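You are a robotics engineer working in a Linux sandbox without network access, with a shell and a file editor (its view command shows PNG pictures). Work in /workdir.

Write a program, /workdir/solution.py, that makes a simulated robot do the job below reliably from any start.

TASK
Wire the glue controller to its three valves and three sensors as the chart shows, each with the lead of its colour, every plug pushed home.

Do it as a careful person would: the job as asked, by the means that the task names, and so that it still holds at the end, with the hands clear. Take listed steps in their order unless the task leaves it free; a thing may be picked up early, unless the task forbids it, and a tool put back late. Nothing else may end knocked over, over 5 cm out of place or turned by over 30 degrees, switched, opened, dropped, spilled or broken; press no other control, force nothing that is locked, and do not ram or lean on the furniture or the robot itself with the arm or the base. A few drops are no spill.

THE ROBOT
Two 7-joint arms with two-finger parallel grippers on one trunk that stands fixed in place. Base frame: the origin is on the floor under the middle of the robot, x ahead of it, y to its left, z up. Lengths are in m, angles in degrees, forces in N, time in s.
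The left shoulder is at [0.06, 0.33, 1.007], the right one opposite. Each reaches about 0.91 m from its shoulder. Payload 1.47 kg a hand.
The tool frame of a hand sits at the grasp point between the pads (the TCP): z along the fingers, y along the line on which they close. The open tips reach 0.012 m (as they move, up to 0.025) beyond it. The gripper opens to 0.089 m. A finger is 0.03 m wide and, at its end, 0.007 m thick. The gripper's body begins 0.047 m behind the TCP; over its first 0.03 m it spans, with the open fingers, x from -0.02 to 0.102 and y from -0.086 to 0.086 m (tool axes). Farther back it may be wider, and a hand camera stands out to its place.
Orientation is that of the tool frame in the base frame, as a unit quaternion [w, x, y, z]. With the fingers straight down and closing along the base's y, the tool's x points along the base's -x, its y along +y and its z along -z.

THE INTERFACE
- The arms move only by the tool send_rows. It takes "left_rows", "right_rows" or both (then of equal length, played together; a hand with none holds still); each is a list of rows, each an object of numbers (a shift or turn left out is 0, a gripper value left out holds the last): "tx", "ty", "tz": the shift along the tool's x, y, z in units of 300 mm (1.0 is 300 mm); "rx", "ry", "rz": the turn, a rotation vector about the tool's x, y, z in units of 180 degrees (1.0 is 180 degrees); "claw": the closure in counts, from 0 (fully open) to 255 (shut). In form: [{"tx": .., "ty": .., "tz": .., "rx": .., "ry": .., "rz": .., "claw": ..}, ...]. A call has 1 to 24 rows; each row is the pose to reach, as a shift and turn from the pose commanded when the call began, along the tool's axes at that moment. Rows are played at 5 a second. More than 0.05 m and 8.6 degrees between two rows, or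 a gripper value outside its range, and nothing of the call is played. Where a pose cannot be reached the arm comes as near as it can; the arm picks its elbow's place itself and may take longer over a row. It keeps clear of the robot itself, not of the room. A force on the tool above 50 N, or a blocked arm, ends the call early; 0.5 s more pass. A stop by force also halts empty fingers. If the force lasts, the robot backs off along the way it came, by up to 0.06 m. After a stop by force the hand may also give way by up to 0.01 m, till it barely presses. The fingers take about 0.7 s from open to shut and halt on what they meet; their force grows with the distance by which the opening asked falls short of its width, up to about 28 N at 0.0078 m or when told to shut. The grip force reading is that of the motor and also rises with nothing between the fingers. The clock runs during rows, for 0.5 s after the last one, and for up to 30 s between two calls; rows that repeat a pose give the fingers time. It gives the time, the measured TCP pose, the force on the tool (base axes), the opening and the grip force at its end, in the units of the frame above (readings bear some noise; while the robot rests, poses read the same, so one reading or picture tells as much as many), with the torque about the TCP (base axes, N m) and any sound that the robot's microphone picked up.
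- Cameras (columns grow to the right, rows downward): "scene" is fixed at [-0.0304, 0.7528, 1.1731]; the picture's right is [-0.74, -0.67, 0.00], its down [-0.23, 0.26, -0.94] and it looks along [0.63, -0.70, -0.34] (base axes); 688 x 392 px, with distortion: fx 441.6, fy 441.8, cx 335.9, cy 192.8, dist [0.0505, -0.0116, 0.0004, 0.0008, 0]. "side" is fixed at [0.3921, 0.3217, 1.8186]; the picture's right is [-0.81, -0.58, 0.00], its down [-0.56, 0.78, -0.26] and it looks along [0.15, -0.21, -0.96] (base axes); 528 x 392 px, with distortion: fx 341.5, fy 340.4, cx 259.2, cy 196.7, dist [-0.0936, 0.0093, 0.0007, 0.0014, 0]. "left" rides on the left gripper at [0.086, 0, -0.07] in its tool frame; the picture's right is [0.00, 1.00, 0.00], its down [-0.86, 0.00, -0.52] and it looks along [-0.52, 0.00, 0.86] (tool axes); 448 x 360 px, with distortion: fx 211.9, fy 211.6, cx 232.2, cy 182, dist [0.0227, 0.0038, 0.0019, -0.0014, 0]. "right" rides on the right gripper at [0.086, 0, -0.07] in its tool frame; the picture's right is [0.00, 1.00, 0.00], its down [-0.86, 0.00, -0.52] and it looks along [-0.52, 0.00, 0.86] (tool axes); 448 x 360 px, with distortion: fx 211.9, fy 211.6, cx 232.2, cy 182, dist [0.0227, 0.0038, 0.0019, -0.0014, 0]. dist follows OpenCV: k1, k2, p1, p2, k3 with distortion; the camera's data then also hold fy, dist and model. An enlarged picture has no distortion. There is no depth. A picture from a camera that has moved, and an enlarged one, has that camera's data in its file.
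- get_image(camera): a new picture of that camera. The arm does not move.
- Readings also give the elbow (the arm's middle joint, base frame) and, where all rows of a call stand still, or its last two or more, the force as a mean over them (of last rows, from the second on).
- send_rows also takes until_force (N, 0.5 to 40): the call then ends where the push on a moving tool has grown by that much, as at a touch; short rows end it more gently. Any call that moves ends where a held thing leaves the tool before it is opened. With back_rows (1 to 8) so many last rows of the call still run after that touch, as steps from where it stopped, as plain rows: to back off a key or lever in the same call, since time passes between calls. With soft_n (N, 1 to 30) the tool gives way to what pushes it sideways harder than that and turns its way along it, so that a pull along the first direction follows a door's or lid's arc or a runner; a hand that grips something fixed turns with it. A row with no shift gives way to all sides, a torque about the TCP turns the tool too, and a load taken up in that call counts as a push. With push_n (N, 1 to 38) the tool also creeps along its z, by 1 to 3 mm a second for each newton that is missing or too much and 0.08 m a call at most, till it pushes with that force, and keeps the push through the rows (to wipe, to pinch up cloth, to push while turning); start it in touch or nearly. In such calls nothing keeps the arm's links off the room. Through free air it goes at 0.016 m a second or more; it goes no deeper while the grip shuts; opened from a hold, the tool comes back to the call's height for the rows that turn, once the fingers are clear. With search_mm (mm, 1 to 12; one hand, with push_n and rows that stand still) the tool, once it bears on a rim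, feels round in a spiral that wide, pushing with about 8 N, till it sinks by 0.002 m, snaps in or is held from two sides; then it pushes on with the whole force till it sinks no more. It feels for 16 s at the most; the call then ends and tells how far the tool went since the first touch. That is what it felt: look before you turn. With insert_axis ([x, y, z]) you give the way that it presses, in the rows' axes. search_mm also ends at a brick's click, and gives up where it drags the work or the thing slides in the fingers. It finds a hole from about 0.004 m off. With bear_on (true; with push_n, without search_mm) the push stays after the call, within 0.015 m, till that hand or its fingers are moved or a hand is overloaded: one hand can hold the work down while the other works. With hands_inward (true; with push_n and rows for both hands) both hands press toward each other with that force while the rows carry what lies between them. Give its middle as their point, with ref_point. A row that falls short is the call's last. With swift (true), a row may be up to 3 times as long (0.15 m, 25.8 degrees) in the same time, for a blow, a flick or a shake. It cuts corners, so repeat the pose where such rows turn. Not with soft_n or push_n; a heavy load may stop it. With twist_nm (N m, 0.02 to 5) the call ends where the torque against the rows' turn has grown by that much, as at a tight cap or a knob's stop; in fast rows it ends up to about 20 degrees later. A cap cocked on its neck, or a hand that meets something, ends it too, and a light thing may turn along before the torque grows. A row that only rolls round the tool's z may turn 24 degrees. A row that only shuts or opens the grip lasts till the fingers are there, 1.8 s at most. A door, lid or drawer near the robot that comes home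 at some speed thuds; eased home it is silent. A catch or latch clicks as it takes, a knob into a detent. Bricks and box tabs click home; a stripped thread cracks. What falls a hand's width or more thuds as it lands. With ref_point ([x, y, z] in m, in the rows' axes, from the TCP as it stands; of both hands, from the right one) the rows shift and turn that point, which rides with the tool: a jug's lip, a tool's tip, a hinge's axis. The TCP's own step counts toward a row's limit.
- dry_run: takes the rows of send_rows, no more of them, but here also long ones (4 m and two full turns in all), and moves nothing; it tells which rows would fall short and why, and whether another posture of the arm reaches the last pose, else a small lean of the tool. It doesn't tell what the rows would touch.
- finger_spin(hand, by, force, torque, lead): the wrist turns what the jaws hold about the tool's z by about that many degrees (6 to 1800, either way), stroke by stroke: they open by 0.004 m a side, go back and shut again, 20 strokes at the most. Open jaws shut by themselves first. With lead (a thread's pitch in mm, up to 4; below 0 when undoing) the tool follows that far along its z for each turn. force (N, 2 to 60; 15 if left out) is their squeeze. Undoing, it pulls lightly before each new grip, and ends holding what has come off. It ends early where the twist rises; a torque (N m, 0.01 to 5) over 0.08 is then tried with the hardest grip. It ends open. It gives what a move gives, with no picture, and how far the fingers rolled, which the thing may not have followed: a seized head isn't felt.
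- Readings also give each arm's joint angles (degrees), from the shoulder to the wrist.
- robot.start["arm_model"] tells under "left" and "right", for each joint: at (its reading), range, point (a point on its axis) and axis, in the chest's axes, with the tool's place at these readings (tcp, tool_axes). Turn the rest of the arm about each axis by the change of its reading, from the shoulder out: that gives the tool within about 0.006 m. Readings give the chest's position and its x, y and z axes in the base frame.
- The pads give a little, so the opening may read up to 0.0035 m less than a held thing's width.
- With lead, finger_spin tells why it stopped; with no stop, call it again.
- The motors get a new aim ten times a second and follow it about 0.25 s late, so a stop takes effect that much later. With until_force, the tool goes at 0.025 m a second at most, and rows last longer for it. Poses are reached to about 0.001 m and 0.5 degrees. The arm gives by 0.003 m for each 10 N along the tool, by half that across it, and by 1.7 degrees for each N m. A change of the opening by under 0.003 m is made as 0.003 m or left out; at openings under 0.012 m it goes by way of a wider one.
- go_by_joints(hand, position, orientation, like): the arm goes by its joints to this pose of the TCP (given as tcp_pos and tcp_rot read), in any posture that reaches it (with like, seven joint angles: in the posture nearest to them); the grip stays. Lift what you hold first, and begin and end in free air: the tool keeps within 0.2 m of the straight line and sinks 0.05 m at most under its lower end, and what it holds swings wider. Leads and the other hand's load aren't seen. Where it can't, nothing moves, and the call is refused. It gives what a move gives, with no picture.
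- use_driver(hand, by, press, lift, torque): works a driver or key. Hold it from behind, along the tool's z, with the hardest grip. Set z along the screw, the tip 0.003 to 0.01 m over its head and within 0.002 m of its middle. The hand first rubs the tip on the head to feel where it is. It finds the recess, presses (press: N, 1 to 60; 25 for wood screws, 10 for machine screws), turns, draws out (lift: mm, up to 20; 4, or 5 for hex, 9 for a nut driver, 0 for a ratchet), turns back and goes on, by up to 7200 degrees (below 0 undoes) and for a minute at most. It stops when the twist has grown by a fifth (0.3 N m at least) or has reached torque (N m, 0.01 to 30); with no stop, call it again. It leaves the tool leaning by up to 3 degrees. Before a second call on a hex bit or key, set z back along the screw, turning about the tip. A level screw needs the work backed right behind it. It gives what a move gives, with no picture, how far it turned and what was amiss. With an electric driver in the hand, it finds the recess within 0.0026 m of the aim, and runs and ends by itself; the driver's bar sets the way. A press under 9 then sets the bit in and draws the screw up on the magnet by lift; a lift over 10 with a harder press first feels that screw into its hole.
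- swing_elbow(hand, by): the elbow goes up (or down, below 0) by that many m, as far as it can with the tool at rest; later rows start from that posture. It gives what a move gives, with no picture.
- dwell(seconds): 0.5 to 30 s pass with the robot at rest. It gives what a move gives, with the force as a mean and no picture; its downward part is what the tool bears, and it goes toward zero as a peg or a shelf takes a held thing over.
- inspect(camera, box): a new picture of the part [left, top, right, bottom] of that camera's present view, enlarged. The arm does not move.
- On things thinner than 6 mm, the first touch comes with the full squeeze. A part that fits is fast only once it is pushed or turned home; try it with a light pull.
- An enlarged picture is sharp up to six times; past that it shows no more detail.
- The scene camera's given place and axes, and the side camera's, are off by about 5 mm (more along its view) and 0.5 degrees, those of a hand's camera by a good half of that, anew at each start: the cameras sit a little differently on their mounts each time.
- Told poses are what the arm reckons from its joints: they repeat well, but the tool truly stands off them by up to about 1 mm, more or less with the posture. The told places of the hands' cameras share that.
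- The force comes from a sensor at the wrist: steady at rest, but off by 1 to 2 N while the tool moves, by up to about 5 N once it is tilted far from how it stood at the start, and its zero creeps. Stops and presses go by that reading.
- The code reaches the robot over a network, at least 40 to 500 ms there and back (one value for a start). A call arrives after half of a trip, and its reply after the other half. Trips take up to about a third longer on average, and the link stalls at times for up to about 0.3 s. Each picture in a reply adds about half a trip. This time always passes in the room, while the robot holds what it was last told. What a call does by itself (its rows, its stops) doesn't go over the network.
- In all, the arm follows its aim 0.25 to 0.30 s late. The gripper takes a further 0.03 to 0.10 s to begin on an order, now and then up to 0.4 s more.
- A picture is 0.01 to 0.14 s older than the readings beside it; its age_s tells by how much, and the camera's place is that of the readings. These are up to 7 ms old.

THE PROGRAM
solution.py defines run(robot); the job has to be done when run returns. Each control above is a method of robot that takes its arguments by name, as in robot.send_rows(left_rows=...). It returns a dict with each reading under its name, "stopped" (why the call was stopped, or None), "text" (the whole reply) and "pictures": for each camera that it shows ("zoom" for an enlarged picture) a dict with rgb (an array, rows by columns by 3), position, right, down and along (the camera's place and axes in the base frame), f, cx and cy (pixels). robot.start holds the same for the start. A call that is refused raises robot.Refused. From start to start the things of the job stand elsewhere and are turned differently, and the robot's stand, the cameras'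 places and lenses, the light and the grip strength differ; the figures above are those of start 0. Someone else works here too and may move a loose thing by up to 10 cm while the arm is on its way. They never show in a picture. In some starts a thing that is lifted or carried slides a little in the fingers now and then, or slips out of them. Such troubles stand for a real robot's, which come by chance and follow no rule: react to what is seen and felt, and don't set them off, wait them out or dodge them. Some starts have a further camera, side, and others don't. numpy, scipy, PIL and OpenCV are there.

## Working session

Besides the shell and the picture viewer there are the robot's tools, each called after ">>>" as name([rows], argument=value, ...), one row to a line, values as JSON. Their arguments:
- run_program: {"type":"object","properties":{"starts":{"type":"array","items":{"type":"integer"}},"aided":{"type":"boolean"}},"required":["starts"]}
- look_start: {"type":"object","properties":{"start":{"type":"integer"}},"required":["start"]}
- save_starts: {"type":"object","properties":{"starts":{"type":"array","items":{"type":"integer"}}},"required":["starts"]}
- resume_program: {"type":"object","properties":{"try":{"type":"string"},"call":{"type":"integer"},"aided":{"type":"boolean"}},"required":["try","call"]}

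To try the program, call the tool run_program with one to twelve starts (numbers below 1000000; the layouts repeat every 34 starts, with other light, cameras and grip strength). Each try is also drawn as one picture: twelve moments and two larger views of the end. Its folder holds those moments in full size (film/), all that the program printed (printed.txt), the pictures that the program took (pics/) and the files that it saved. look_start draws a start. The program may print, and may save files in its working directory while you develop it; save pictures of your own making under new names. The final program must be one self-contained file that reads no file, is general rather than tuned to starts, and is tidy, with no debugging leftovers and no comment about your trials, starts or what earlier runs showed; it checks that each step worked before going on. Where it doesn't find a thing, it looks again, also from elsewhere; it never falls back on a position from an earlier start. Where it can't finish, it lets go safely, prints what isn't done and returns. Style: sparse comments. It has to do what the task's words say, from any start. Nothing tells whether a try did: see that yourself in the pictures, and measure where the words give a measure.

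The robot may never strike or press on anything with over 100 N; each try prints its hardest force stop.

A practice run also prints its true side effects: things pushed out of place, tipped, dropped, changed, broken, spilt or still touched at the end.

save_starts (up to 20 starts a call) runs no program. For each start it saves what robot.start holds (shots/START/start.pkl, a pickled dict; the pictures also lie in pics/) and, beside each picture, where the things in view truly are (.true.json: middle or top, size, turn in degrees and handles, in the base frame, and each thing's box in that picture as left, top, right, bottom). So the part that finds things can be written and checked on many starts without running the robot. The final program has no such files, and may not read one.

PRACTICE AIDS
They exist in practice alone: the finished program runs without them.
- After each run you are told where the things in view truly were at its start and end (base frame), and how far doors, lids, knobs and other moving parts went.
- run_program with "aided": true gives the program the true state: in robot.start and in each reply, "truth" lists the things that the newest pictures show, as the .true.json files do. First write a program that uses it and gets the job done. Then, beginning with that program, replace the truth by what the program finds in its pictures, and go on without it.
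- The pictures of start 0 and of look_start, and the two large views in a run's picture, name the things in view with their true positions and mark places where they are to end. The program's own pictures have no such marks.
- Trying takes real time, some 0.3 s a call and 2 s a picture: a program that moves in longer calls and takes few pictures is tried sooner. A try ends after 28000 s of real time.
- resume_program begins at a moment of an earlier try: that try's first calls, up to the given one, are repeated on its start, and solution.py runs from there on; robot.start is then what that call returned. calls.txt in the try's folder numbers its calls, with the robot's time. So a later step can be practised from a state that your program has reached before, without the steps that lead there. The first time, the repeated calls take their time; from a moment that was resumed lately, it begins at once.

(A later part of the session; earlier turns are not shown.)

```bash
cd /workdir; cat src/d_arms.py; cat dev/chart_test.py; cat dev/top.py dev/resume.py; grep -n CHART -r dev src
```

```text
def room(pose, opening, solid):
    """The distance from the hand at a pose to the nearest of some points."""
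    half = opening / 2
    boxes = np.array([[-.015, .015, half + .007, -.005, .025], [-.015, .015, half + .015, -.02, .012],
                      [-.012, .012, half / 2 + .04, -.035, -.025], [-.012, .012, half / 2 + .056, -.065, -.04],
                      [-.03, .03, .05, -.15, -.047], [.06, .105, .018, -.1, -.066], [-.055, 0, .015, -.12, -.085],
                      [-.06, .06, .06, -.3, -.15]])
    x, y, z = ((solid - pose[:3]) @ frame(*pose[3:])).T[:, :, None]
    gaps = (np.maximum(boxes[:, 0] - x, x - boxes[:, 1]), np.abs(y) - boxes[:, 2], np.maximum(boxes[:, 3] - z, z - boxes[:, 4]))
    return float(np.sqrt(sum(np.maximum(gap, 0) ** 2 for gap in gaps).min()))


class Arms:
    """Straight moves between poses, and pictures from the hands."""

    def __init__(self, robot):
        self.robot, self.reply = robot, robot.start
        self.heard = ''
        self.mounts = {hand: np.zeros(6) for hand in SIDE}
        self.shoulders = {hand: np.array([.06, .33 * side, 0]) + robot.start['chest position'] for hand, side in SIDE.items()}
        self.aim = {hand: self.measured(hand, -180 * side) for hand, side in SIDE.items()}
        self.cameras = {hand: (View(robot.start['pictures'][hand], hand), self.aim[hand]) for hand in SIDE}

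    def measured(self, hand, near=None):
        w, x, y, z = self.reply[hand + '_tcp_rot']
        axes = Rotation.from_quat([x, y, z, w]).as_matrix() * [1, -1, -1]
        heading, roll, pitch = Rotation.from_matrix(axes).as_euler('ZXY', degrees=True)
        near = self.aim[hand][3] if near is None else near
        return np.r_[self.reply[hand + '_tcp_pos'], near + wrap(heading - near), -pitch, roll]

    def width(self, hand):
        return self.reply[hand + '_grip_width']

    def force(self, hand):
        return np.array(self.reply[hand + '_force'])

    def spare_reach(self, hand, pose):
        wrist = pose[..., :3] - .247 * frame(*pose[..., 3:].T)[..., 2] - self.shoulders[hand]
        return .635 - np.hypot(span(wrist) - .076, wrist[..., 2])

    def can_follow(self, goals):
        paths = {hand: self.path(hand, goal, .3, 60.) for hand, goal in goals.items()}
        count = max(map(len, paths.values()))
        rows = {hand + '_rows': self.rows(hand, path + path[-1:] * (count - len(path))) for hand, path in paths.items()}
        try:
            text = self.robot.dry_run(**rows)['text']
        except self.robot.Refused:
            dbg('dry run refused')  #DBG
            return False
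        if 'short' in text: dbg('dry', text)  #DBG
        return 'short' not in text

    def arrived(self, hand, goal, slack=1):
        off = self.measured(hand) - goal
        return np.linalg.norm(off[:3]) < .005 * slack and np.abs(off[3:]).max() < 2.5 * slack

    def rows(self, hand, poses, opening=None):
        start = self.aim[hand]
        axes, rows = frame(*start[3:]), []
        for pose in poses:
            turn = Rotation.from_matrix(axes.T @ frame(*pose[3:])).as_rotvec(degrees=True)
            values = np.r_[axes.T @ (pose[:3] - start[:3]) / .3, turn / 180]
            rows.append(dict(zip(('tx', 'ty', 'tz', 'rx', 'ry', 'rz'), values.tolist())))
            if opening is not None:
                rows[-1]['claw'] = int(np.clip(round(255 * (1 - opening / .0888)), 0, 255))
        return rows

    def path(self, hand, goals, step, turn):
        return between(np.vstack([self.aim[hand], goals]), step, turn)

    def move(self, goals, opening=None, step=.04, turn=8., hold=0, pressing=False, **options):
        """Takes each hand through its goal poses; true if it was stopped or fell short."""
        paths = {hand: self.path(hand, goal, step, turn) for hand, goal in goals.items()}
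        count = max(map(len, paths.values())) + hold
        paths = {hand: path + path[-1:] * (count - len(path)) for hand, path in paths.items()}
        for k in range(0, count, 24):
            rows = {hand + '_rows': self.rows(hand, path[k:k + 24], opening) for hand, path in paths.items()}
            self.reply = self.robot.send_rows(**rows, **options)
            self.heard += str(self.reply.get('heard') or '')
            dbg_move(self, paths, k)  #DBG
            stopped = self.reply['stopped'] or 'out of reach' in self.reply['text']
            for hand, path in paths.items():
                played = path[k:k + 24]
                self.aim[hand], reached = played[-1], self.measured(hand, played[len(played) // 2][3])
                stopped = stopped or not self.arrived(hand, played[-1], 4 if pressing else 2)
                if stopped:
                    self.aim[hand] = reached
                elif not pressing and np.linalg.norm((reached - played[-1])[:3]) > .002:
                    self.aim[hand] = np.r_[reached[:3], played[-1][3:]]
            if stopped:
                return True
        return False

    def pull(self, hand, goals, limit):
        """Follows the goals, but turns back where something holds the hand back; true if it got there."""
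        zero, last = self.force(hand), self.aim[hand]
        path, done = [last] + self.path(hand, goals, .03, 7.), 0
        while self.move({hand: path[min(done + 1, len(path) - 1):]}, until_force=limit):
            if self.width(hand) < .002:
                return False
            here = self.aim[hand]
            done += np.linalg.norm((path[done:] - here) * np.repeat([1, .002], 3), axis=1).argmin()
            dbg('   tug', (self.force(hand) - zero).round(1), (here - last)[:3].round(3), done, len(path))  #DBG
            if np.linalg.norm(self.force(hand) - zero) > .8 * limit or np.linalg.norm((here - last)[:3]) < .015:
                self.move({hand: [here] + path[1:done][::-1]})
                return False
            last = here
        return True

    def glide(self, hand, goal):
        """A move that starts and ends softly, so that a hanging lead does not swing."""
        start, count = self.aim[hand], len(self.path(hand, goal, .018, 3.8))
        t = np.linspace(0, 2 * np.pi, max(count, 19) + 1)[1:, None]
        return self.move({hand: start + (goal - start) * (t - np.sin(t)) / (2 * np.pi)})

    def settle(self, hand, goal):
        self.move({hand: goal}, step=.015)
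        self.aim[hand] = np.r_[self.measured(hand)[:3], self.aim[hand][3:]]

    def unwind(self, hand, goal):
        """Takes a hand to a goal in free air, by the joints if the arm is wound up or stuck."""
        if not self.arrived(hand, goal):
            self.move({hand: np.r_[goal[:3], self.aim[hand][3:]]})
        wound = np.abs(np.subtract(self.reply[hand + '_joint angles'], POSTURE)).max() > 30
        if wound and self.aim[hand][2] > goal[2] - .23:
            x, y, z, w = Rotation.from_matrix(frame(*goal[3:])).as_quat().tolist()
            with suppress(self.robot.Refused):
                self.reply = self.robot.go_by_joints(hand=hand, position=goal[:3].tolist(), orientation=[w, x, y, z],
                                                     like=list(POSTURE))
                self.aim[hand] = goal
            dbg('   unwound', hand, self.reply[hand + '_joint angles'], self.measured(hand) - self.aim[hand], self.reply['stopped'])  #DBG
        if not self.arrived(hand, goal):
            self.aim[hand] = self.measured(hand)
            self.move({hand: goal})

    def station(self, goals):
        """Takes both hands, open, to poses in free air, with the arms in their usual posture."""
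        self.move(goals, opening=.0888)
        for hand in SIDE:
            self.unwind(hand, goals[hand])
        if not self.arrived('left', goals['left']):
            self.unwind('left', goals['left'])

    def look(self, hand, box=None):
        reply = self.robot.get_image(camera=hand) if box is None else self.robot.inspect(camera=hand, box=box)
        return View(reply['pictures'][hand if box is None else 'zoom'], hand).remount(self.mounts[hand])

    def look_at(self, hand, points, least=75):
        """An enlarged picture of the part of the hand's view that holds some points."""
        pose, (camera, start) = self.measured(hand), self.cameras[hand]
        as_at_start = (np.asarray(points) - pose[:3]) @ frame(*pose[3:]) @ frame(*start[3:]).T + start[:3]
        uv = camera.remount(self.mounts[hand]).project(as_at_start)
        size = np.array(camera.gray.shape[::-1])
        half = size / size[0] * min(size[0], max(least, *(np.ptp(uv, axis=0) * size[0] / size))) / 2
        middle = np.clip((uv.min(0) + uv.max(0)) / 2, half, size - half)
        return self.look(hand, np.r_[middle - half, middle + half].round().astype(int).tolist())


import sys, glob, os, pickle, json; sys.path.insert(0,'/workdir/dev')
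from top import load, L
from cal import pic
import numpy as np, cv2
np.set_printoptions(suppress=True, precision=2, linewidth=200)
TRUE = {'red': ('port 1', 'valve A'), 'yellow': ('port 2', 'valve B'), 'blue': ('port 3', 'valve C'), 'green': ('port 4', 'encoder'), 'white': ('port 5', 'photo eye'), 'black': ('port 6', 'pressure')}
cases=[]; rigs={}; seen=set()
for run in sorted(glob.glob('runs/0[2-9][0-9]_start*'), reverse=True):
    if not os.path.isdir(run): continue
    s=int(run.split('start')[1]); F=sorted(glob.glob(run+'/*_map.pkl'))
    if s in seen or len(F)<2 or not os.path.exists(run+'/pics/000_scene.json'): continue
    seen.add(s)
    d=pickle.load(open(F[0],'rb')); o,yaw,along,m=d['rig']; rigs[s%34]=rig=L['Rig'](o,yaw)
    cases.append((run, L['View'](pic(run+'/pics/000_scene.json'),'scene'), rig))
for f in glob.glob('shots/*/start.pkl'):
    s=int(f.split('/')[1])
    if s not in seen and s%34 in rigs: cases.append((f, L['View'](pickle.load(open(f,'rb'))['pictures']['scene'],'scene'), rigs[s%34]))
for f in glob.glob('runs/028*/*_chart.pkl'):
    d,rig,views=load(f); cases+=[(f+str(k),v,rig) for k,v in enumerate(views)]
A=[]; out=[]
for name,v,rig in cases:
    L['DEBUG']=D=[]
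    c=L['read_chart'](v,rig)
    worst=max(m.min(0).max() for _,m,_ in D); margin=min(min((np.sort(m,0)[1]-m.min(0)).min(), (np.sort(m,1)[:,1]-m.min(1)).min()) for _,m,_ in D)
    out.append((round(float(margin),2), name, 'OK' if c==TRUE else c, round(float(worst),2), D[0][2].min().round(2)))
    if c==TRUE: A+=[.9*D[0][0]/D[0][0].max(), .9*D[1][0][[0,1,2,4,3,5]]/D[1][0].max()]
print(len(out), 'cases;', sum(o[2]=='OK' for o in out), 'right;', sum(o[2] is None for o in out), 'unread')
for o in sorted(out, key=lambda o:o[0])[:8]: print(o)
print([o for o in out if o[2]!='OK'], 'worst misfit', max(o[3] for o in out if o[2]=='OK'))
print(np.mean(A,0), np.std(A,0).max(1))
if len(sys.argv)>1:
  for o in sorted(out, key=lambda o:o[0])[:7]:
    name,v,rig=[c for c in cases if c[0]==o[1]][0]
    L['DEBUG']=D=[]; L['read_chart'](v,rig); print(name)
    for s,m,_ in D: print('  ', s.round(2).tolist().__repr__().replace('0000','')[:0], ' | '.join(' '.join('%.2f'%x for x in r) for r in s))
"""top.py run_dir out.png [call numbers...] : the surveys as seen from above"""
import sys, glob, pickle, os
import numpy as np, cv2
sys.path.insert(0, '/workdir/dev')
from data import lib
L = lib()
def load(f):
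    d = pickle.load(open(f, 'rb'))
    o, yaw, along, m = d['rig']
    rig = L['Rig'](o, yaw); rig.along = along
    return d, rig, [L['View'](p, h).remount(m[h]) for p, h in d['pics']]
def top(f, step=.0016, A=.52):
    d, rig, views = load(f)
    out, along = np.mgrid[-.03:.34:step, A:-A:-step]
    grid = rig.at(out, along, .004)
    img = np.zeros(out.shape + (3,), np.float32); best = np.zeros(out.shape)
    for v in views:
        s = v.sample(cv2.GaussianBlur(v.rgb, (0, 0), .7), grid)
        w = L['unit'](v.position - grid)[..., 2] * ~np.isnan(s[..., 0])
        img = np.where((w > best)[..., None], s, img); best = np.maximum(w, best)
    img = np.ascontiguousarray(np.clip(img * 150 / np.median(img.max(2)), 0, 255).astype(np.uint8)[..., ::-1])
    for c, P in d.get('plugs', {}).items():
        for p in P:
            u, a, _ = rig.local(p[:3] + .034 * L['direction'](p[3]))
            cv2.circle(img, (int((A - a) / step), int((u + .03) / step)), 2, (255, 0, 255), -1)
    cv2.putText(img, os.path.basename(f)[:3], (3, 14), 0, .5, (0, 255, 255), 1)
    return img
if __name__ == '__main__':
    from mont import mont
    files = sorted(glob.glob(sys.argv[1] + '/*_map.pkl'), key=lambda f: int(os.path.basename(f).split('_')[0]))
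    if len(sys.argv) > 3: files = [f for f in files if os.path.basename(f).split('_')[0].lstrip('0') in sys.argv[3:]]
    else: files = files[1:13]
    mont([top(f) for f in files], sys.argv[2], 2)
"""resume.py map.pkl [extra.py] : builds solution.py so that it goes on from that survey"""
import sys, pickle, subprocess
import numpy as np
d = pickle.load(open(sys.argv[1], 'rb')); o, yaw, along, m = d['rig']
code = f'''
def _find_rig(self):
    self.rig = Rig({o.tolist()}, {float(yaw)}); self.rig.along = { {k: float(v) for k, v in along.items()} }
    self.arms.mounts = {{h: np.array(v) for h, v in { {k: v.tolist() for k, v in m.items()} }.items()}}
    self.plan = Planner(self.arms, self.rig); self.plan.filled = set({sorted(d['filled'])})
    return True
Job.find_rig = _find_rig
Job.feel_table = lambda self: None
_arms_init = Arms.__init__
def _ainit(self, robot):
    pics = {{}}
    for h in SIDE:
        r = robot.get_image(camera=h); pics[h] = r['pictures'][h]
    robot.start = dict(robot.send_rows(left_rows=[{{'tx': 0}}]), pictures=pics)
    robot.start.setdefault('chest position', [0, 0, 1.0069])
    _arms_init(self, robot)
    for h in SIDE: self.aim[h] = self.measured(h, 0)
    self.cameras = {{h: (View(pics[h], h), self.aim[h]) for h in SIDE}}
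Arms.__init__ = _ainit
'''
if len(sys.argv) > 2: code += open(sys.argv[2]).read()
open('/tmp/resume_extra.py', 'w').write(code)
subprocess.run(['/workdir/dev/build.sh', '/tmp/resume_extra.py'])
dev/det.py:13:    for c in L['CHART']:
dev/det.py:14:        loose=len([s for s in L['CHART'][c] if s not in d['filled']])
```

```bash
cd /workdir; cat src/e_plan.py
```

```text
@dataclass(frozen=True)
class Grip:
    """A way to take a plug: shifted along it and raised (mm), rolled, with the jaws so far open (mm).
    A rough grip is good for moving a lead, not for plugging it in; widths are those of a right hold."""
    cost: float = 0.
    shift: int = 0
    lift: float = 0.
    roll: float = 0.
    opening: int = 29
    rough: bool = False
    widths: tuple = (.0135, .0168)

    def pose(self, plug, back=0.):
        tilt = np.clip(plug[..., 4], -20, 20) * (self.roll == 0)
        offset = frame(plug[..., 3], tilt, self.roll) @ [self.shift * 1e-3 - .013, 0, -.0232 - self.lift * 1e-3 - back]
        return posed(plug[..., :3] + offset, plug[..., 3], PITCH + tilt, self.roll)


PLUG_GRIPS = (
    [Grip(), Grip(.3, opening=22), Grip(.5, 3, opening=22), Grip(.5, -3, opening=22), Grip(1., lift=3.8, opening=24)]
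    + [Grip(1.5, shift, lift, 0, 22, True, (.011, .0175)) for shift, lift in ((10, 0), (10, 3.8), (20, 0), (-10, 0))]
    + [Grip(2., 0, lift, side * roll, 22, True, (.011, .0185)) for roll, lift in ((15, 4.4), (26, 7.2)) for side in (1, -1)])
CABLE_GRIPS = [Grip(1.8, 13, -.5, 0, 16, True, (.002, .005)), Grip(2.1, 13, -.5, 0, 12, True, (.002, .005))]
DIAGONAL = .0216
STANDOFF = .055
HANG = .46


@dataclass
class Step:
    """Take a lead at spot (a plug, or its cable so far from one), let its other plug touch down at landing
    if that is loose too, and end at goal: before a socket, or on the table.
    A backward grip on a cable has the nearer plug behind the hand; alone tells that nothing lies by the fingers."""
    cost: float
    hand: str
    colour: str
    spot: np.ndarray
    grip: Grip
    beyond: float = 0.
    crowding: float = 0.
    socket: str = None
    goal: np.ndarray = None
    landing: np.ndarray = None
    backward: bool = False
    alone: bool = False


class Planner:
    """Chooses the next step from what lies on the table."""

    def __init__(self, arms, rig):
        self.arms, self.rig = arms, rig
        self.filled = set()
        self.plugs, self.clutter, self.solid = {}, None, None
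        self.missed_grips, self.missed_sockets, self.used_places, self.crowded = [], [], [], []
        self.stalled = False
        self.idle_steps, self.snags = dict.fromkeys(COLOURS, 0), dict.fromkeys(COLOURS, 0)

    def free_sockets(self, colour):
        return [socket for socket in self.rig.chart[colour] if socket not in self.filled]

    def anchor(self, colour):
        """Where the cable of a half plugged lead leaves its seated plug, or None."""
        seated = self.filled & set(self.rig.chart[colour])
        return self.rig.socket(seated.pop()) - .05 * direction(self.rig.yaw) if seated else None

    def socket_pose(self, socket, out, roll):
        """The hand's pose with the tip of a well held plug so far before a socket."""
        centre = self.rig.socket(socket) - (out + .027) * direction(self.rig.yaw)
        return Grip(roll=roll).pose(posed(centre, self.rig.yaw, 0))

    def socket_roll(self, hand, socket):
        """The least roll with which a hand reaches a socket, or None."""
        for roll in (0, -10 * SIDE[hand], -20 * SIDE[hand]) if 'port' in socket else (0,):
            spare = self.arms.spare_reach(hand, self.socket_pose(socket, -.02, roll))
            if self.rig.along[socket] * SIDE[hand] > -.15 and spare > 0:
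                return roll
        return None

    def socket_cost(self, hand, socket):
        roll = self.socket_roll(hand, socket)
        if roll is None:
            return np.inf
        return abs(roll) / 40 + .3 * (self.rig.along[socket] * SIDE[hand] < 0) + .8 * self.missed_sockets.count((hand, socket))

    @staticmethod
    def crowding(colour, spot, grip, clutter, close):
        """How much is in the way of the fingers; close tells that clutter was seen from right above."""
        corner, edge, cable = grip.shift - 13, grip.opening // 2 + 9, grip in CABLE_GRIPS

        def beside(others, own, rear, front):
            strip = corner + rear, corner + front
            area = clutter.area(others[colour], spot, strip, (6 if cable else 10, edge))
            return area + (close or cable) * clutter.area(own[colour], spot, strip, (6 if cable else 13, edge))

        cables = beside(clutter.thin, clutter.masks, -4, 7)
        return (min(cables / 6, 6) * (grip.lift < 3) + min(cables / 150, .5)
                + min(beside(clutter.thin, clutter.masks, -10, 22) / 200, 1)
                + min(beside(clutter.thick, clutter.bodies, -9, 20) / 8, 8)
                + min(clutter.area(clutter.thin[colour], spot, (corner - 18, corner + 20), (0, 7)) / 6, 8))

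    def choose_grip(self, hand, colour, spot, grips, clutter, close=False):
        """The cheapest (cost, grip) with room for the fingers and the hand."""
        best = np.inf, None
        for grip in grips:
            pose = grip.pose(spot)
            if grip.cost < best[0] and self.arms.spare_reach(hand, pose) > 0 and self.is_clear(pose, .003, grip.opening * 1e-3):
                cost = grip.cost + self.crowding(colour, spot, grip, clutter, close)
                cost += sum(1 + 2 * (g == grip) for g, p in self.missed_grips if span(p - spot) < .015)
                if cost < best[0]:
                    best = cost, grip
        return max([best[0]] + [cost for cost, p in self.crowded if span(p - spot) < .012 and not close]), best[1]

    def hidden_ends(self, colour):
        """Where a lead with a plug missing runs in between the sockets."""
        if len(self.plugs[colour]) == len(self.free_sockets(colour)):
            return []
        seated = [self.rig.along[socket] for socket in self.filled & set(self.rig.chart[colour])]
        entries = np.flatnonzero(self.clutter.masks[colour][4]) * Clutter.STEP - TABLE_ALONG
        return [self.rig.at(.004, along) for along in entries if all(abs(along - other) > .06 for other in seated)]

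    def brink(self, colour):
        """From 0 to 1, how near a lead that hangs over the table's edge is to sliding off."""
        mask = self.clutter.masks[colour] > 0
        lengths = self.clutter.run_length(colour, self.plugs[colour])[mask]
        return mask[-14:].any() * ramp(lengths[np.isfinite(lengths)].max(initial=0), .18, .1)

    def cable_spots(self, colour):
        """Places to take a cable, as (spot, length left to the nearer loose plug, whether that lies backward)."""
        clutter, anchor = self.clutter, self.anchor(colour)
        lengths, spots = clutter.run_length(colour, self.plugs[colour]), []
        lengths = np.minimum(lengths, .06 + clutter.run_length(colour, self.hidden_ends(colour)))
        for spot in clutter.cables(colour, 15):
            ends = spot[:3] + np.outer([0, .007, -.007], direction(spot[3]))
            here, ahead, behind = clutter.read(lengths, ends)
            if np.isinf(here):
                here, ahead, behind = (.25, 0, 0) if anchor is None else CABLE + .04 - span(ends - anchor)
            heading = wrap(spot[3] + 180 * (ahead > behind))
            backward = abs(heading) > 115
            spot[3] = wrap(heading + 180 * backward)
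            by_anchor = anchor is not None and span(spot[:3] - anchor) < min(here, .11)
            if .03 < here < .26 and self.rig.local(spot[:3])[0] > .02 and not by_anchor:
                spots.append((spot, here, backward))
        return spots

    def shading(self, colour, plug):
        """How much the finished lead of a colour would be in the way of a loose plug."""
        a, b = (self.rig.along[socket] for socket in self.rig.chart[colour])
        apex = .01 + np.sqrt(CABLE ** 2 - (a - b) ** 2) / 2
        outline = np.float32([[-.1, a], [.07, a], [apex, (a + b) / 2], [.07, b], [-.1, b]])
        depth = cv2.pointPolygonTest(outline, self.rig.local(plug[:3] - .012 * direction(plug[3]))[:2].tolist(), True)
        return ramp(abs(depth), .05, .025) + .25 * (depth > 0)

    def order_costs(self):
        """For each loose lead, the later trouble that comes of doing it next."""
        loose = [colour for colour in COLOURS if len(self.free_sockets(colour)) == 2]
        shades = {(a, b): [self.shading(a, plug) for plug in self.plugs[b]] or [0] for a in COLOURS for b in loose}
        costs = dict.fromkeys(loose, np.inf)
        for order in permutations(loose) if loose else ():
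            piled = [sum(np.multiply(shades[a, b], a not in order[k:]) for a in COLOURS) for k, b in enumerate(order)]
            costs[order[0]] = min(costs[order[0]], sum(shade.min() + .3 * shade.max() for shade in piled))
        return {colour: 3 * (cost - min(costs.values())) for colour, cost in costs.items()}

    def places(self, colour, tail=None, heading=None):
        """Poses for a loose plug, headed as given or away from its cable's tail, and the cost of each."""
        out, along = (a.ravel() for a in np.mgrid[.07:.215:.01, -.48:.49:.01])
        points, cost = self.rig.at(out, along, .0075), 12 * excess(out, .13) + 20 * excess(out, .18) + 30 * excess(.1, out)
        if tail is not None:
            heading = heading or bearing(points - tail)
            cost += 8 * excess(.22, span(points - tail)) + 60 * excess(span(points - tail), .31)
        plugs, space = posed(points, heading, 0), self.clutter.space[colour]
        free = np.min([self.clutter.read(space, points + s * direction(plugs[:, 3])) for s in (-.045, -.02, 0, .02)], 0)
        cost += excess(42, free) / 16 + excess(22, free) / 8 + excess(np.abs(plugs[:, 3]), 105) / 25
        return plugs, cost + sum(.7 * (span(points - p) < .04) for c, p in self.used_places if c == colour)

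    def taking(self, plugs, sockets):
        """What it costs to bring plugs lying at these poses to one of the sockets."""
        costs = [self.socket_cost(hand, socket) + 100 * excess(.035, self.arms.spare_reach(hand, Grip().pose(plugs)))
                 for hand, socket in product(SIDE, sockets)]
        return np.minimum(np.min(costs, 0), 2.5)

    def hanging(self, hand, points, drop):
        """Poses from which something hangs down to these points."""
        away = points - self.arms.shoulders[hand]
        pitch = np.interp(span(away), [.5, .7, .8], [PITCH, 60, 85])
        ahead = np.asarray(np.interp(pitch, [PITCH, 85], [.057, -.003]))[..., None] * direction(bearing(away))
        return posed(points + ahead + drop * UP, bearing(away), pitch, 0)

    def aim_landing(self, step, tail, sockets, behind=None):
        plugs, cost = self.places(step.colour, tail)
        spare = self.arms.spare_reach(step.hand, self.hanging(step.hand, plugs[:, :3], HANG - step.beyond + .05))
        cost += 100 * excess(.02, spare) + .5 * span(plugs[:, :3] - step.spot[:3])
        cost += 8 * excess(span(plugs[:, :3] - self.arms.shoulders[step.hand]), .7)
        cost += 60 * excess(span(plugs[:, :3] - tail), max(.33 - 1.5 * step.beyond, .08))
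        cost += self.taking(plugs, sockets) if behind is None else np.abs(wrap(plugs[:, 3] - behind - 180)) / 50
        step.landing = plugs[cost.argmin()]
        return cost.min()

    def laying(self, step, plugs):
        """The hand's poses that bring the held end's plug down on a place, and that lay the grip down behind it."""
        trail = min(step.beyond, .12) * direction(plugs[..., 3])
        end = Grip(shift=step.grip.shift).pose(posed(plugs[..., :3] - trail, wrap(plugs[..., 3] + 180 * step.backward), 0))
        return shifted(end, trail + (step.beyond + .06) * UP), end

    def headroom(self, step, points):
        """How high over these points the hand can take a half plugged lead."""
        anchor = self.anchor(step.colour)
        return anchor[2] + np.sqrt(excess((CABLE - step.beyond - .05) ** 2, span(points[..., :3] - anchor) ** 2))

    def aim_goal(self, step):
        """Chooses where to lay down a plug that can't go to its socket yet."""
        anchor, sockets = self.anchor(step.colour), self.free_sockets(step.colour)
        headings = (-90, -60, 60, 90) if anchor is None else (None, -90, 90) if step.beyond > .1 else (None,)
        plugs, cost = map(np.concatenate, zip(*(self.places(step.colour, anchor, heading) for heading in headings)))
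        over, end = self.laying(step, plugs)
        if anchor is not None:
            cost += 60 * excess(np.maximum(span(over[:, :3] - anchor), span(end[:, :3] - anchor)), CABLE - step.beyond - .07)
            cost += 15 * excess(over[:, 2], self.headroom(step, over))
        cost += 2 * self.taking(plugs, sockets) + 100 * excess(.03, self.arms.spare_reach(step.hand, end))
        cost += .5 * span(plugs[:, :3] - step.spot[:3]) + 30 * excess(.1, self.rig.local(end[:, :3])[:, 0])
        clear = (k for k in np.argsort(cost)[::1 if anchor is not None else 6] if self.is_clear(end[k], .008))

        def with_landing(k):
            step.goal = plugs[k]
            if anchor is not None:
                return cost[k]
            return cost[k] + .5 * self.aim_landing(step, step.goal[:3] - .03 * direction(step.goal[3]), sockets, step.goal[3])

        return with_landing(min(islice(clear, 1 if anchor is not None else 10), key=with_landing))

    def holds(self, hand, colour, spots, grips):
        """The two best ways to take a lead at one of some spots."""
        holds = []
        for spot, beyond, backward in spots:
            cost, grip = self.choose_grip(hand, colour, spot, grips, self.clutter)
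            if grip:
                inward = abs(wrap(spot[3] - bearing(spot[:3] - self.arms.shoulders[hand])))
                total = cost + 12 * beyond + excess(abs(wrap(spot[3])), 120) / 40 + excess(inward, 135) / 15
                total += 40 * excess(.03, self.arms.spare_reach(hand, grip.pose(spot)))
                holds.append(Step(total, hand, colour, spot, grip, beyond, cost - grip.cost, backward=backward))
        return sorted(holds, key=lambda step: step.cost)[:2]

    def ways(self, hand, colour):
        """The steps that a hand can do with a lead."""
        sockets, steps = self.free_sockets(colour), []
        holds = self.holds(hand, colour, [(plug, 0., False) for plug in self.plugs[colour]], PLUG_GRIPS)
        if not holds or holds[0].cost > 1.5 or self.stalled:
            holds += self.holds(hand, colour, self.cable_spots(colour), CABLE_GRIPS)
        for hold in holds:
            for socket in sockets:
                if not hold.grip.rough and self.socket_roll(hand, socket) is not None:
                    step = replace(hold, socket=socket, cost=hold.cost + self.socket_cost(hand, socket))
                    if len(sockets) == 2:
                        tail = self.rig.socket(socket) - .14 * direction(self.rig.yaw)
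                        step.cost += .6 * self.aim_landing(step, tail, set(sockets) - {socket})
                    steps.append(step)
            hold.cost += (2.5 if len(sockets) == 1 else 1.5) + .4 * self.aim_goal(hold)
            steps.append(hold)
        return steps

    def steps(self):
        """All steps worth trying, the best first. What a lead costs in any case is no reason to put it off."""
        steps, order_costs = [], self.order_costs()
        for colour, plugs in self.plugs.items():
            ways = [step for hand in SIDE for step in self.ways(hand, colour)]
            unavoidable = min([step.cost - step.crowding for step in ways] + [6])
            rank = order_costs[colour] - .8 * unavoidable - 10 * self.brink(colour) if colour in order_costs else -9
            for step in ways:
                step.cost += rank + .5 * self.idle_steps[colour] + 8 * min(self.rig.local(p[:3])[0] for p in plugs + [step.spot])
            steps += ways
        return sorted(steps, key=lambda step: step.cost)

    def is_clear(self, pose, margin, opening=.02):
        return room(pose, opening, self.solid) > margin

    def above(self, spot, sideways=0.):
        """A pose from which the hand's camera looks down on a spot, clear of the fingers."""
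        pose = posed(spot[:3] - .07 * direction(spot[3]) + sideways * direction(spot[3] + 90), spot[3], PITCH, 0)
        pose[2] = self.rig.table + .105
        while not self.is_clear(pose, .015, .03):
            pose[2] += .01
        return pose

    def parking(self, hand):
        return np.array([.3, .53 * SIDE[hand], self.rig.table + .33, 0, 20, 0])

    def route(self, step):
        """The poses from the grip to the goal, in three legs: while the lead may catch, while it hangs, and after."""
        rig, hand, anchor = self.rig, step.hand, self.anchor(step.colour)
        start, back = step.grip.pose(step.spot), -direction(rig.yaw)
        lifted = shifted(start, .07 * UP + excess(.1, rig.local(start[:3])[0]) * back)
        if step.socket:
            end = self.socket_pose(step.socket, STANDOFF, self.socket_roll(hand, step.socket))
            over, down = shifted(end, .02 * back + .03 * UP), [end]
        else:
            over, end = self.laying(step, step.goal)
            down = [shifted(end, .025 * UP)]
        if anchor is not None:
            over[2] = np.clip(self.headroom(step, over), end[2] + .03, over[2])
            middle = (lifted + over) / 2
            middle[2] = np.clip(self.headroom(step, middle) - .02, middle[2], middle[2] + .5 * span(lifted - over))
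            if step.beyond > .1:
                middle[:3] = anchor + .06 * back
                middle[2] = np.clip(self.headroom(step, middle), lifted[2], rig.table + step.beyond + .06)
            return [lifted, middle, over] + down, None, []
        twins = [plug[:3] for plug in self.plugs[step.colour] if span(plug - step.spot) > step.beyond + .01]
        out, along, _ = rig.local(twins[0] if twins else step.spot[:3])
        drop, way = HANG - step.beyond, direction(step.landing[3])
        rise, across = (self.hanging(hand, point, drop + .045) for point in
                        (rig.at(np.clip(out, .1, .23), along), step.landing[:3] + .027 * way))
        toppled = shifted(across, -.06 * way - .115 * UP)
        laid = shifted(over, excess(toppled[2] - span(toppled - over), over[2]) * UP)
        return [lifted, rise], across, [shifted(across, -.055 * UP), toppled, laid, over] + down

    def can_do(self, step):
        """Asks the robot whether it can do a step, trying both ways round to a plug that points at it."""
        heading = wrap(step.spot[3])
        for turn in [heading] + [heading - 360 * np.sign(heading)] * int(abs(heading) > 130):
            step.spot = posed(step.spot[:3], turn, 0)
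            up, across, down = self.route(step)
            poses = [self.above(step.spot), step.grip.pose(step.spot)] + up + [across] * (across is not None) + down
            if not all(self.is_clear(pose, .003) for pose in between(poses[2:], .03, 15.)):
                continue
            if step.socket:
                poses.append(self.socket_pose(step.socket, -.015, poses[-1][5]))
            if self.arms.can_follow({step.hand: poses, OTHER[step.hand]: self.parking(OTHER[step.hand])}):
                return True
        return False
```

```bash
cd /workdir; cat src/c_plugs.py
```

```text
def ramp(x, low, high):
    return np.clip((x - low) / (high - low), 0, 1).astype(np.float32)


def disc(size):
    return cv2.getStructuringElement(cv2.MORPH_ELLIPSE, (size, size))


def table_tint(views, rig):
    out, along = np.mgrid[.03:.27:.005, -.45:.45:.005]
    pixels = np.concatenate([view.sample(view.rgb, rig.at(out, along)).reshape(-1, 3) for view in views])
    return np.median(pixels[pixels.min(1) > 40], 0)


def classify(view, tint, table):
    """Gives the view soft masks of the six lead colours, and of bare metal."""
    log = np.log((view.rgb + 8) / (tint + 8))
    red_green = cv2.GaussianBlur(log[..., 0] - log[..., 1], (0, 0), .7)
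    yellow_blue = cv2.GaussianBlur(log[..., :2].mean(2) - log[..., 2], (0, 0), .7)
    light = log.mean(2)
    strength, hue = np.hypot(red_green, yellow_blue), np.degrees(np.arctan2(yellow_blue, red_green))
    hues = (('red', 25, .25), ('yellow', 87, .25 + .5 * excess(-light, .4)), ('green', 180, .18), ('blue', 240, .5))
    masks = {colour: ramp(strength, low, low + .33) * ramp(np.abs(wrap(hue - middle)), 33, 21) for colour, middle, low in hues}
    plain = 1 - np.max(list(masks.values()), 0)
    bare = np.where((plain > .7) & (light > -.75), light, 0)
    scale = view.focal[0] / (view.position[2] - table)
    light -= cv2.medianBlur(np.uint8(np.clip(bare * 100 + 128, 0, 255)), min(int(.025 * scale) * 2 + 1, 151)) / 100 - 1.28
    masks['white'] = ramp(light, .14, .34) * plain
    dark = (-light - np.clip(yellow_blue, -.3, .1)) * ramp(plain, 0, .5)
    outlined = cv2.morphologyEx(ramp(dark, .5, .95), cv2.MORPH_CLOSE, disc(int(.007 * scale) * 2 + 1))
    masks['black'] = np.maximum(ramp(dark, .5, .95), outlined * ramp(dark, .1, .3) * ramp(-yellow_blue, .06, .14))
    view.masks, view.metal, view.plain = masks, ramp(light, -.25, .3) * plain, float(tint.mean())
    return view


def probes(gap):
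    """Points in and around a plug's outline, in mm: along, across, toward the camera, body side or not,
    then the weights of the colour, black and metal masks."""
    rows = []

    def edge(s, t, up, normal, channel, weight, square=0):
        for side in (1, -1) if t else (1,):
            for sign in (1, -1):
                shift = -sign * gap * np.array(normal)
                rows.append([s + shift[0], side * (t + shift[1]), up, square, *np.eye(3)[channel] * weight * sign])

    for s in (-13, -8, -3, 2):
        edge(s, 7.5, 0, (0, 1), 0, .030, 1)
    for s in (-25, -22):
        edge(s, 8.4 + .2 * s, 0, (0, 1), 0, .030)
    edge(-16.4, 6.4, 0, (-.7, .7), 0, .030, 1)
    for s in (21, 23, 25):
        edge(s, 3.9, 0, (0, 1), 1, .035)
    for t in (0, 1.5):
        edge(27, t, 0, (1, 0), 1, .030)
    rows += [[s, t, 7.5, 0, .02, 0, 0] for s in (-11, -4, 3) for t in (-3, 3)]
    rows += [[s, t, 7, 0, 0, -.03, .025] for s in (11.5, 13.5) for t in (-2, 0, 2)]
    return np.array(rows)


def probe(view, image, poses, points):
    """The weighted sum of an image at the probe points of plugs at poses [x, y, z, heading, tilt]."""
    axis = direction(poses[:, 3], poses[:, 4])
    across = unit(np.cross(axis, view.position - poses[:, :3]))
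    toward = np.cross(across, axis)
    lean = np.abs(across[:, 2:])
    t = points[:, 1] + np.sign(points[:, 1]) * points[:, 3] * 5 * (lean + np.sqrt(1 - lean ** 2) - 1)
    where = poses[:, None, :3] + 1e-3 * (points[:, :1] * axis[:, None] + t[..., None] * across[:, None]
                                         + points[:, 2:3] * toward[:, None])
    return (np.nan_to_num(view.sample(image, where)).reshape(*t.shape, -1) * points[:, 4:]).sum((1, 2))


def plug_score(view, colour, gap):
    """A function that rates plug poses by the view: about 1 for a true one."""
    image, points = np.dstack([view.masks[colour], view.masks['black'], view.metal]), probes(gap)
    return lambda poses: probe(view, image, poses, points)


def nose_score(view, pose, gap):
    """The same for the dark nose alone, by its contrast; pose tells from which side it is seen."""
    ahead = (view.position - pose[:3]) @ direction(*pose[3:]) * 1e3
    edges = [(s, side * 3.9, 0, 0, side) for s in np.arange(19, 25.6, .5) for side in (1, -1)]
    for t in np.arange(-2, 2.1, .5):
        edges.append((27, t, np.sqrt(2.9 ** 2 - t * t) * np.sign(27 - ahead), 1, 0))
        edges.append((17, t, np.sqrt((3.9 if ahead > 17 else 7.2) ** 2 - t * t), -.5, 0))
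    points = np.array([[s + sign * gap * np.sign(ds), t + sign * gap * dt, up, 0, sign * abs(ds + dt) / len(edges)]
                       for s, t, up, ds, dt in edges for sign in (1, -1)])
    image = np.minimum(view.gray, 1.2 * view.plain) / view.plain
    return lambda poses: probe(view, image, poses, points)


def climb(score, start, spread, rounds=10, count=120):
    """Cross-entropy search for the highest score near start."""
    random, mean, root = np.random.default_rng(0), np.array(start, float), np.diag(spread)
    for _ in range(rounds):
        tries = mean + random.standard_normal((count, len(root))) @ root
        tries[0] = mean
        best = tries[np.argsort(-score(tries))[:count // 6]]
        _, size, axes = np.linalg.svd(np.r_[(best - mean) * np.sqrt(.8 / len(best)), root * .3], full_matrices=False)
        mean, root = best.mean(0), size[:, None] * axes
    return float(score(mean[None])[0]), mean


def find_plugs(view, colour, rig, lift=0., least=.6):
    """Plugs of a colour lying in front of the rig, as (score, pose)."""
    out, along = np.mgrid[.004:TABLE_OUT + .02:.0015, -TABLE_ALONG:TABLE_ALONG:.0015]
    grid = rig.at(out, along, .0075 + lift)
    mask = np.nan_to_num(view.sample(view.masks[colour], grid))
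    solid = cv2.GaussianBlur(ramp(mask, 0, .6), (0, 0), 3) - .8 * cv2.blur(mask, (31, 31))
    heading, shift, side = (a.ravel() for a in np.mgrid[0:360:12., -.003:.0131:.004, -.003:.0031:.003])
    offsets = shift[:, None] * direction(heading) + side[:, None] * direction(heading + 90)
    score, found = plug_score(view, colour, 2.), []
    for _ in range(50):
        j, i = np.unravel_index(np.argmax(solid), solid.shape)
        if solid[j, i] < .42:
            break
        cv2.circle(solid, (int(i), int(j)), 6, 0, -1)
        poses = np.c_[grid[j, i] + offsets, heading, 0 * heading]
        scores = score(poses)
        if scores.max() > least - .15:
            found.append(climb(score, poses[scores.argmax()], [.002, .002, 0, 6, 0], 5, 60))
    return [(score, pose) for score, pose in found if score > least and rig.local(pose[:3])[0] > .008]


def distinct(found):
    kept = []
    for score, pose in sorted(found, key=lambda f: -f[0]):
        gaps = [(pose[:3] - p[:3]) @ direction(p[3] + np.array([0, 90])).T / [.03, .012] for _, p in kept]
        if all(np.linalg.norm(gap) > 1 for gap in gaps):
            kept.append((score, pose))
    return kept


class Clutter:
    """The table seen from above. Its layers, by colour: that lead (masks) and its plugs (bodies), the other leads (thin)
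    and their plugs (thick), and the distance in mm to them (space). Shade and shine within halo mm of a plug are its own."""
    STEP = .001

    def __init__(self, views, rig, box=((0, TABLE_OUT), (-TABLE_ALONG, TABLE_ALONG)), halo=9):
        self.rig, self.low = rig, np.array(box)[:, 0]
        out, along = np.mgrid[box[0][0]:box[0][1]:self.STEP, box[1][0]:box[1][1]:self.STEP]
        grid = rig.at(out, along, .004)
        labels, steepest = np.zeros(out.shape, np.uint8), np.zeros(out.shape)
        for view in views:
            masks = np.array([np.full_like(view.gray, .5)] + [view.masks[colour] for colour in COLOURS])
            uv = view.project(grid).astype(np.float32)
            seen = cv2.remap(np.uint8(masks.argmax(0) + 1), uv[..., 0], uv[..., 1], cv2.INTER_NEAREST)
            steep = unit(view.position - grid)[..., 2] * (seen > 0)
            labels = np.where(steep > steepest, seen, labels)
            steepest = np.maximum(steep, steepest)
        labels[(out > TABLE_OUT - .008) | (np.abs(along) > TABLE_ALONG - .015)] = 1
        self.masks = {colour: self.opened(labels == k + 2, 3) for k, colour in enumerate(COLOURS)}
        self.bodies = {colour: self.opened(mask, 9) for colour, mask in self.masks.items()}
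        self.thin, self.thick, self.space = {}, {}, {}
        for colour in COLOURS:
            own = cv2.dilate(self.bodies[colour], disc(2 * halo + 1))
            self.thin[colour], self.thick[colour] = (
                np.max([masks[c] > own * (c in ('black', 'white')) for c in COLOURS if c != colour], 0)
                for masks in (self.masks, self.bodies))
            self.space[colour] = cv2.distanceTransform(np.uint8((labels > 0) & ~self.thin[colour]), cv2.DIST_L2, 3)

    @staticmethod
    def opened(mask, size):
        return cv2.morphologyEx(np.uint8(mask), cv2.MORPH_OPEN, disc(size))

    def cells(self, points):
        return np.round((self.rig.local(points)[..., :2] - self.low) / self.STEP).astype(int)

    def read(self, layer, points):
        k = self.cells(points)
        inside = ((k >= 0) & (k < layer.shape)).all(-1)
        return np.where(inside, layer[k[..., 0] * inside, k[..., 1] * inside], 0)

    def area(self, layer, plug, along, across):
        """Square mm of the layer in a strip on each side of a plug; the limits are in mm from its middle."""
        s, t = np.mgrid[along[0]:along[1], across[0]:across[1]] * 1e-3
        points = plug[:3] + s[..., None] * direction(plug[3])
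        return float(sum(self.read(layer, points + t[..., None] * direction(plug[3] + turn)).sum() for turn in (90, -90)))

    def cables(self, colour, spacing):
        """Points on the straight, bare stretches of a cable, as poses with either of its two headings."""
        mask = self.masks[colour]
        depth = cv2.distanceTransform(mask, cv2.DIST_L2, 3)
        u, v = np.gradient(cv2.GaussianBlur(np.float32(mask), (0, 0), 2))
        a, b, total = (cv2.GaussianBlur(g, (0, 0), 5) for g in (u * u - v * v, 2 * u * v, u * u + v * v))
        ridge = (depth > 1.2) & (depth >= cv2.dilate(depth, np.ones((3, 3)))) & (cv2.dilate(depth, np.ones((11, 11))) < 4.5)
        cells = np.argwhere(ridge & (np.hypot(a, b) > .75 * total))
        cells = cells[np.unique(cells // spacing, axis=0, return_index=True)[1]]
        heading = self.rig.yaw + 90 - np.degrees(np.arctan2(b, a)[tuple(cells.T)]) / 2
        return posed(self.rig.at(*(self.low + cells * self.STEP).T, .0075), heading, 0)

    def run_length(self, colour, plugs):
        """For each place on a cable, how far it is along the cable to the nearest of its plugs."""
        bridged = cv2.dilate(self.masks[colour], np.ones((9, 9)))
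        length, reached = np.full(bridged.shape, np.inf), np.zeros_like(bridged)
        for plug in plugs:
            cv2.circle(reached, self.cells(plug[:3])[::-1].tolist(), 3, 1, -1)
        for k in range(1, 56):
            reached = cv2.dilate(reached, disc(9)) & bridged
            length[(reached > 0) & np.isinf(length)] = k * .0042
        return length
```

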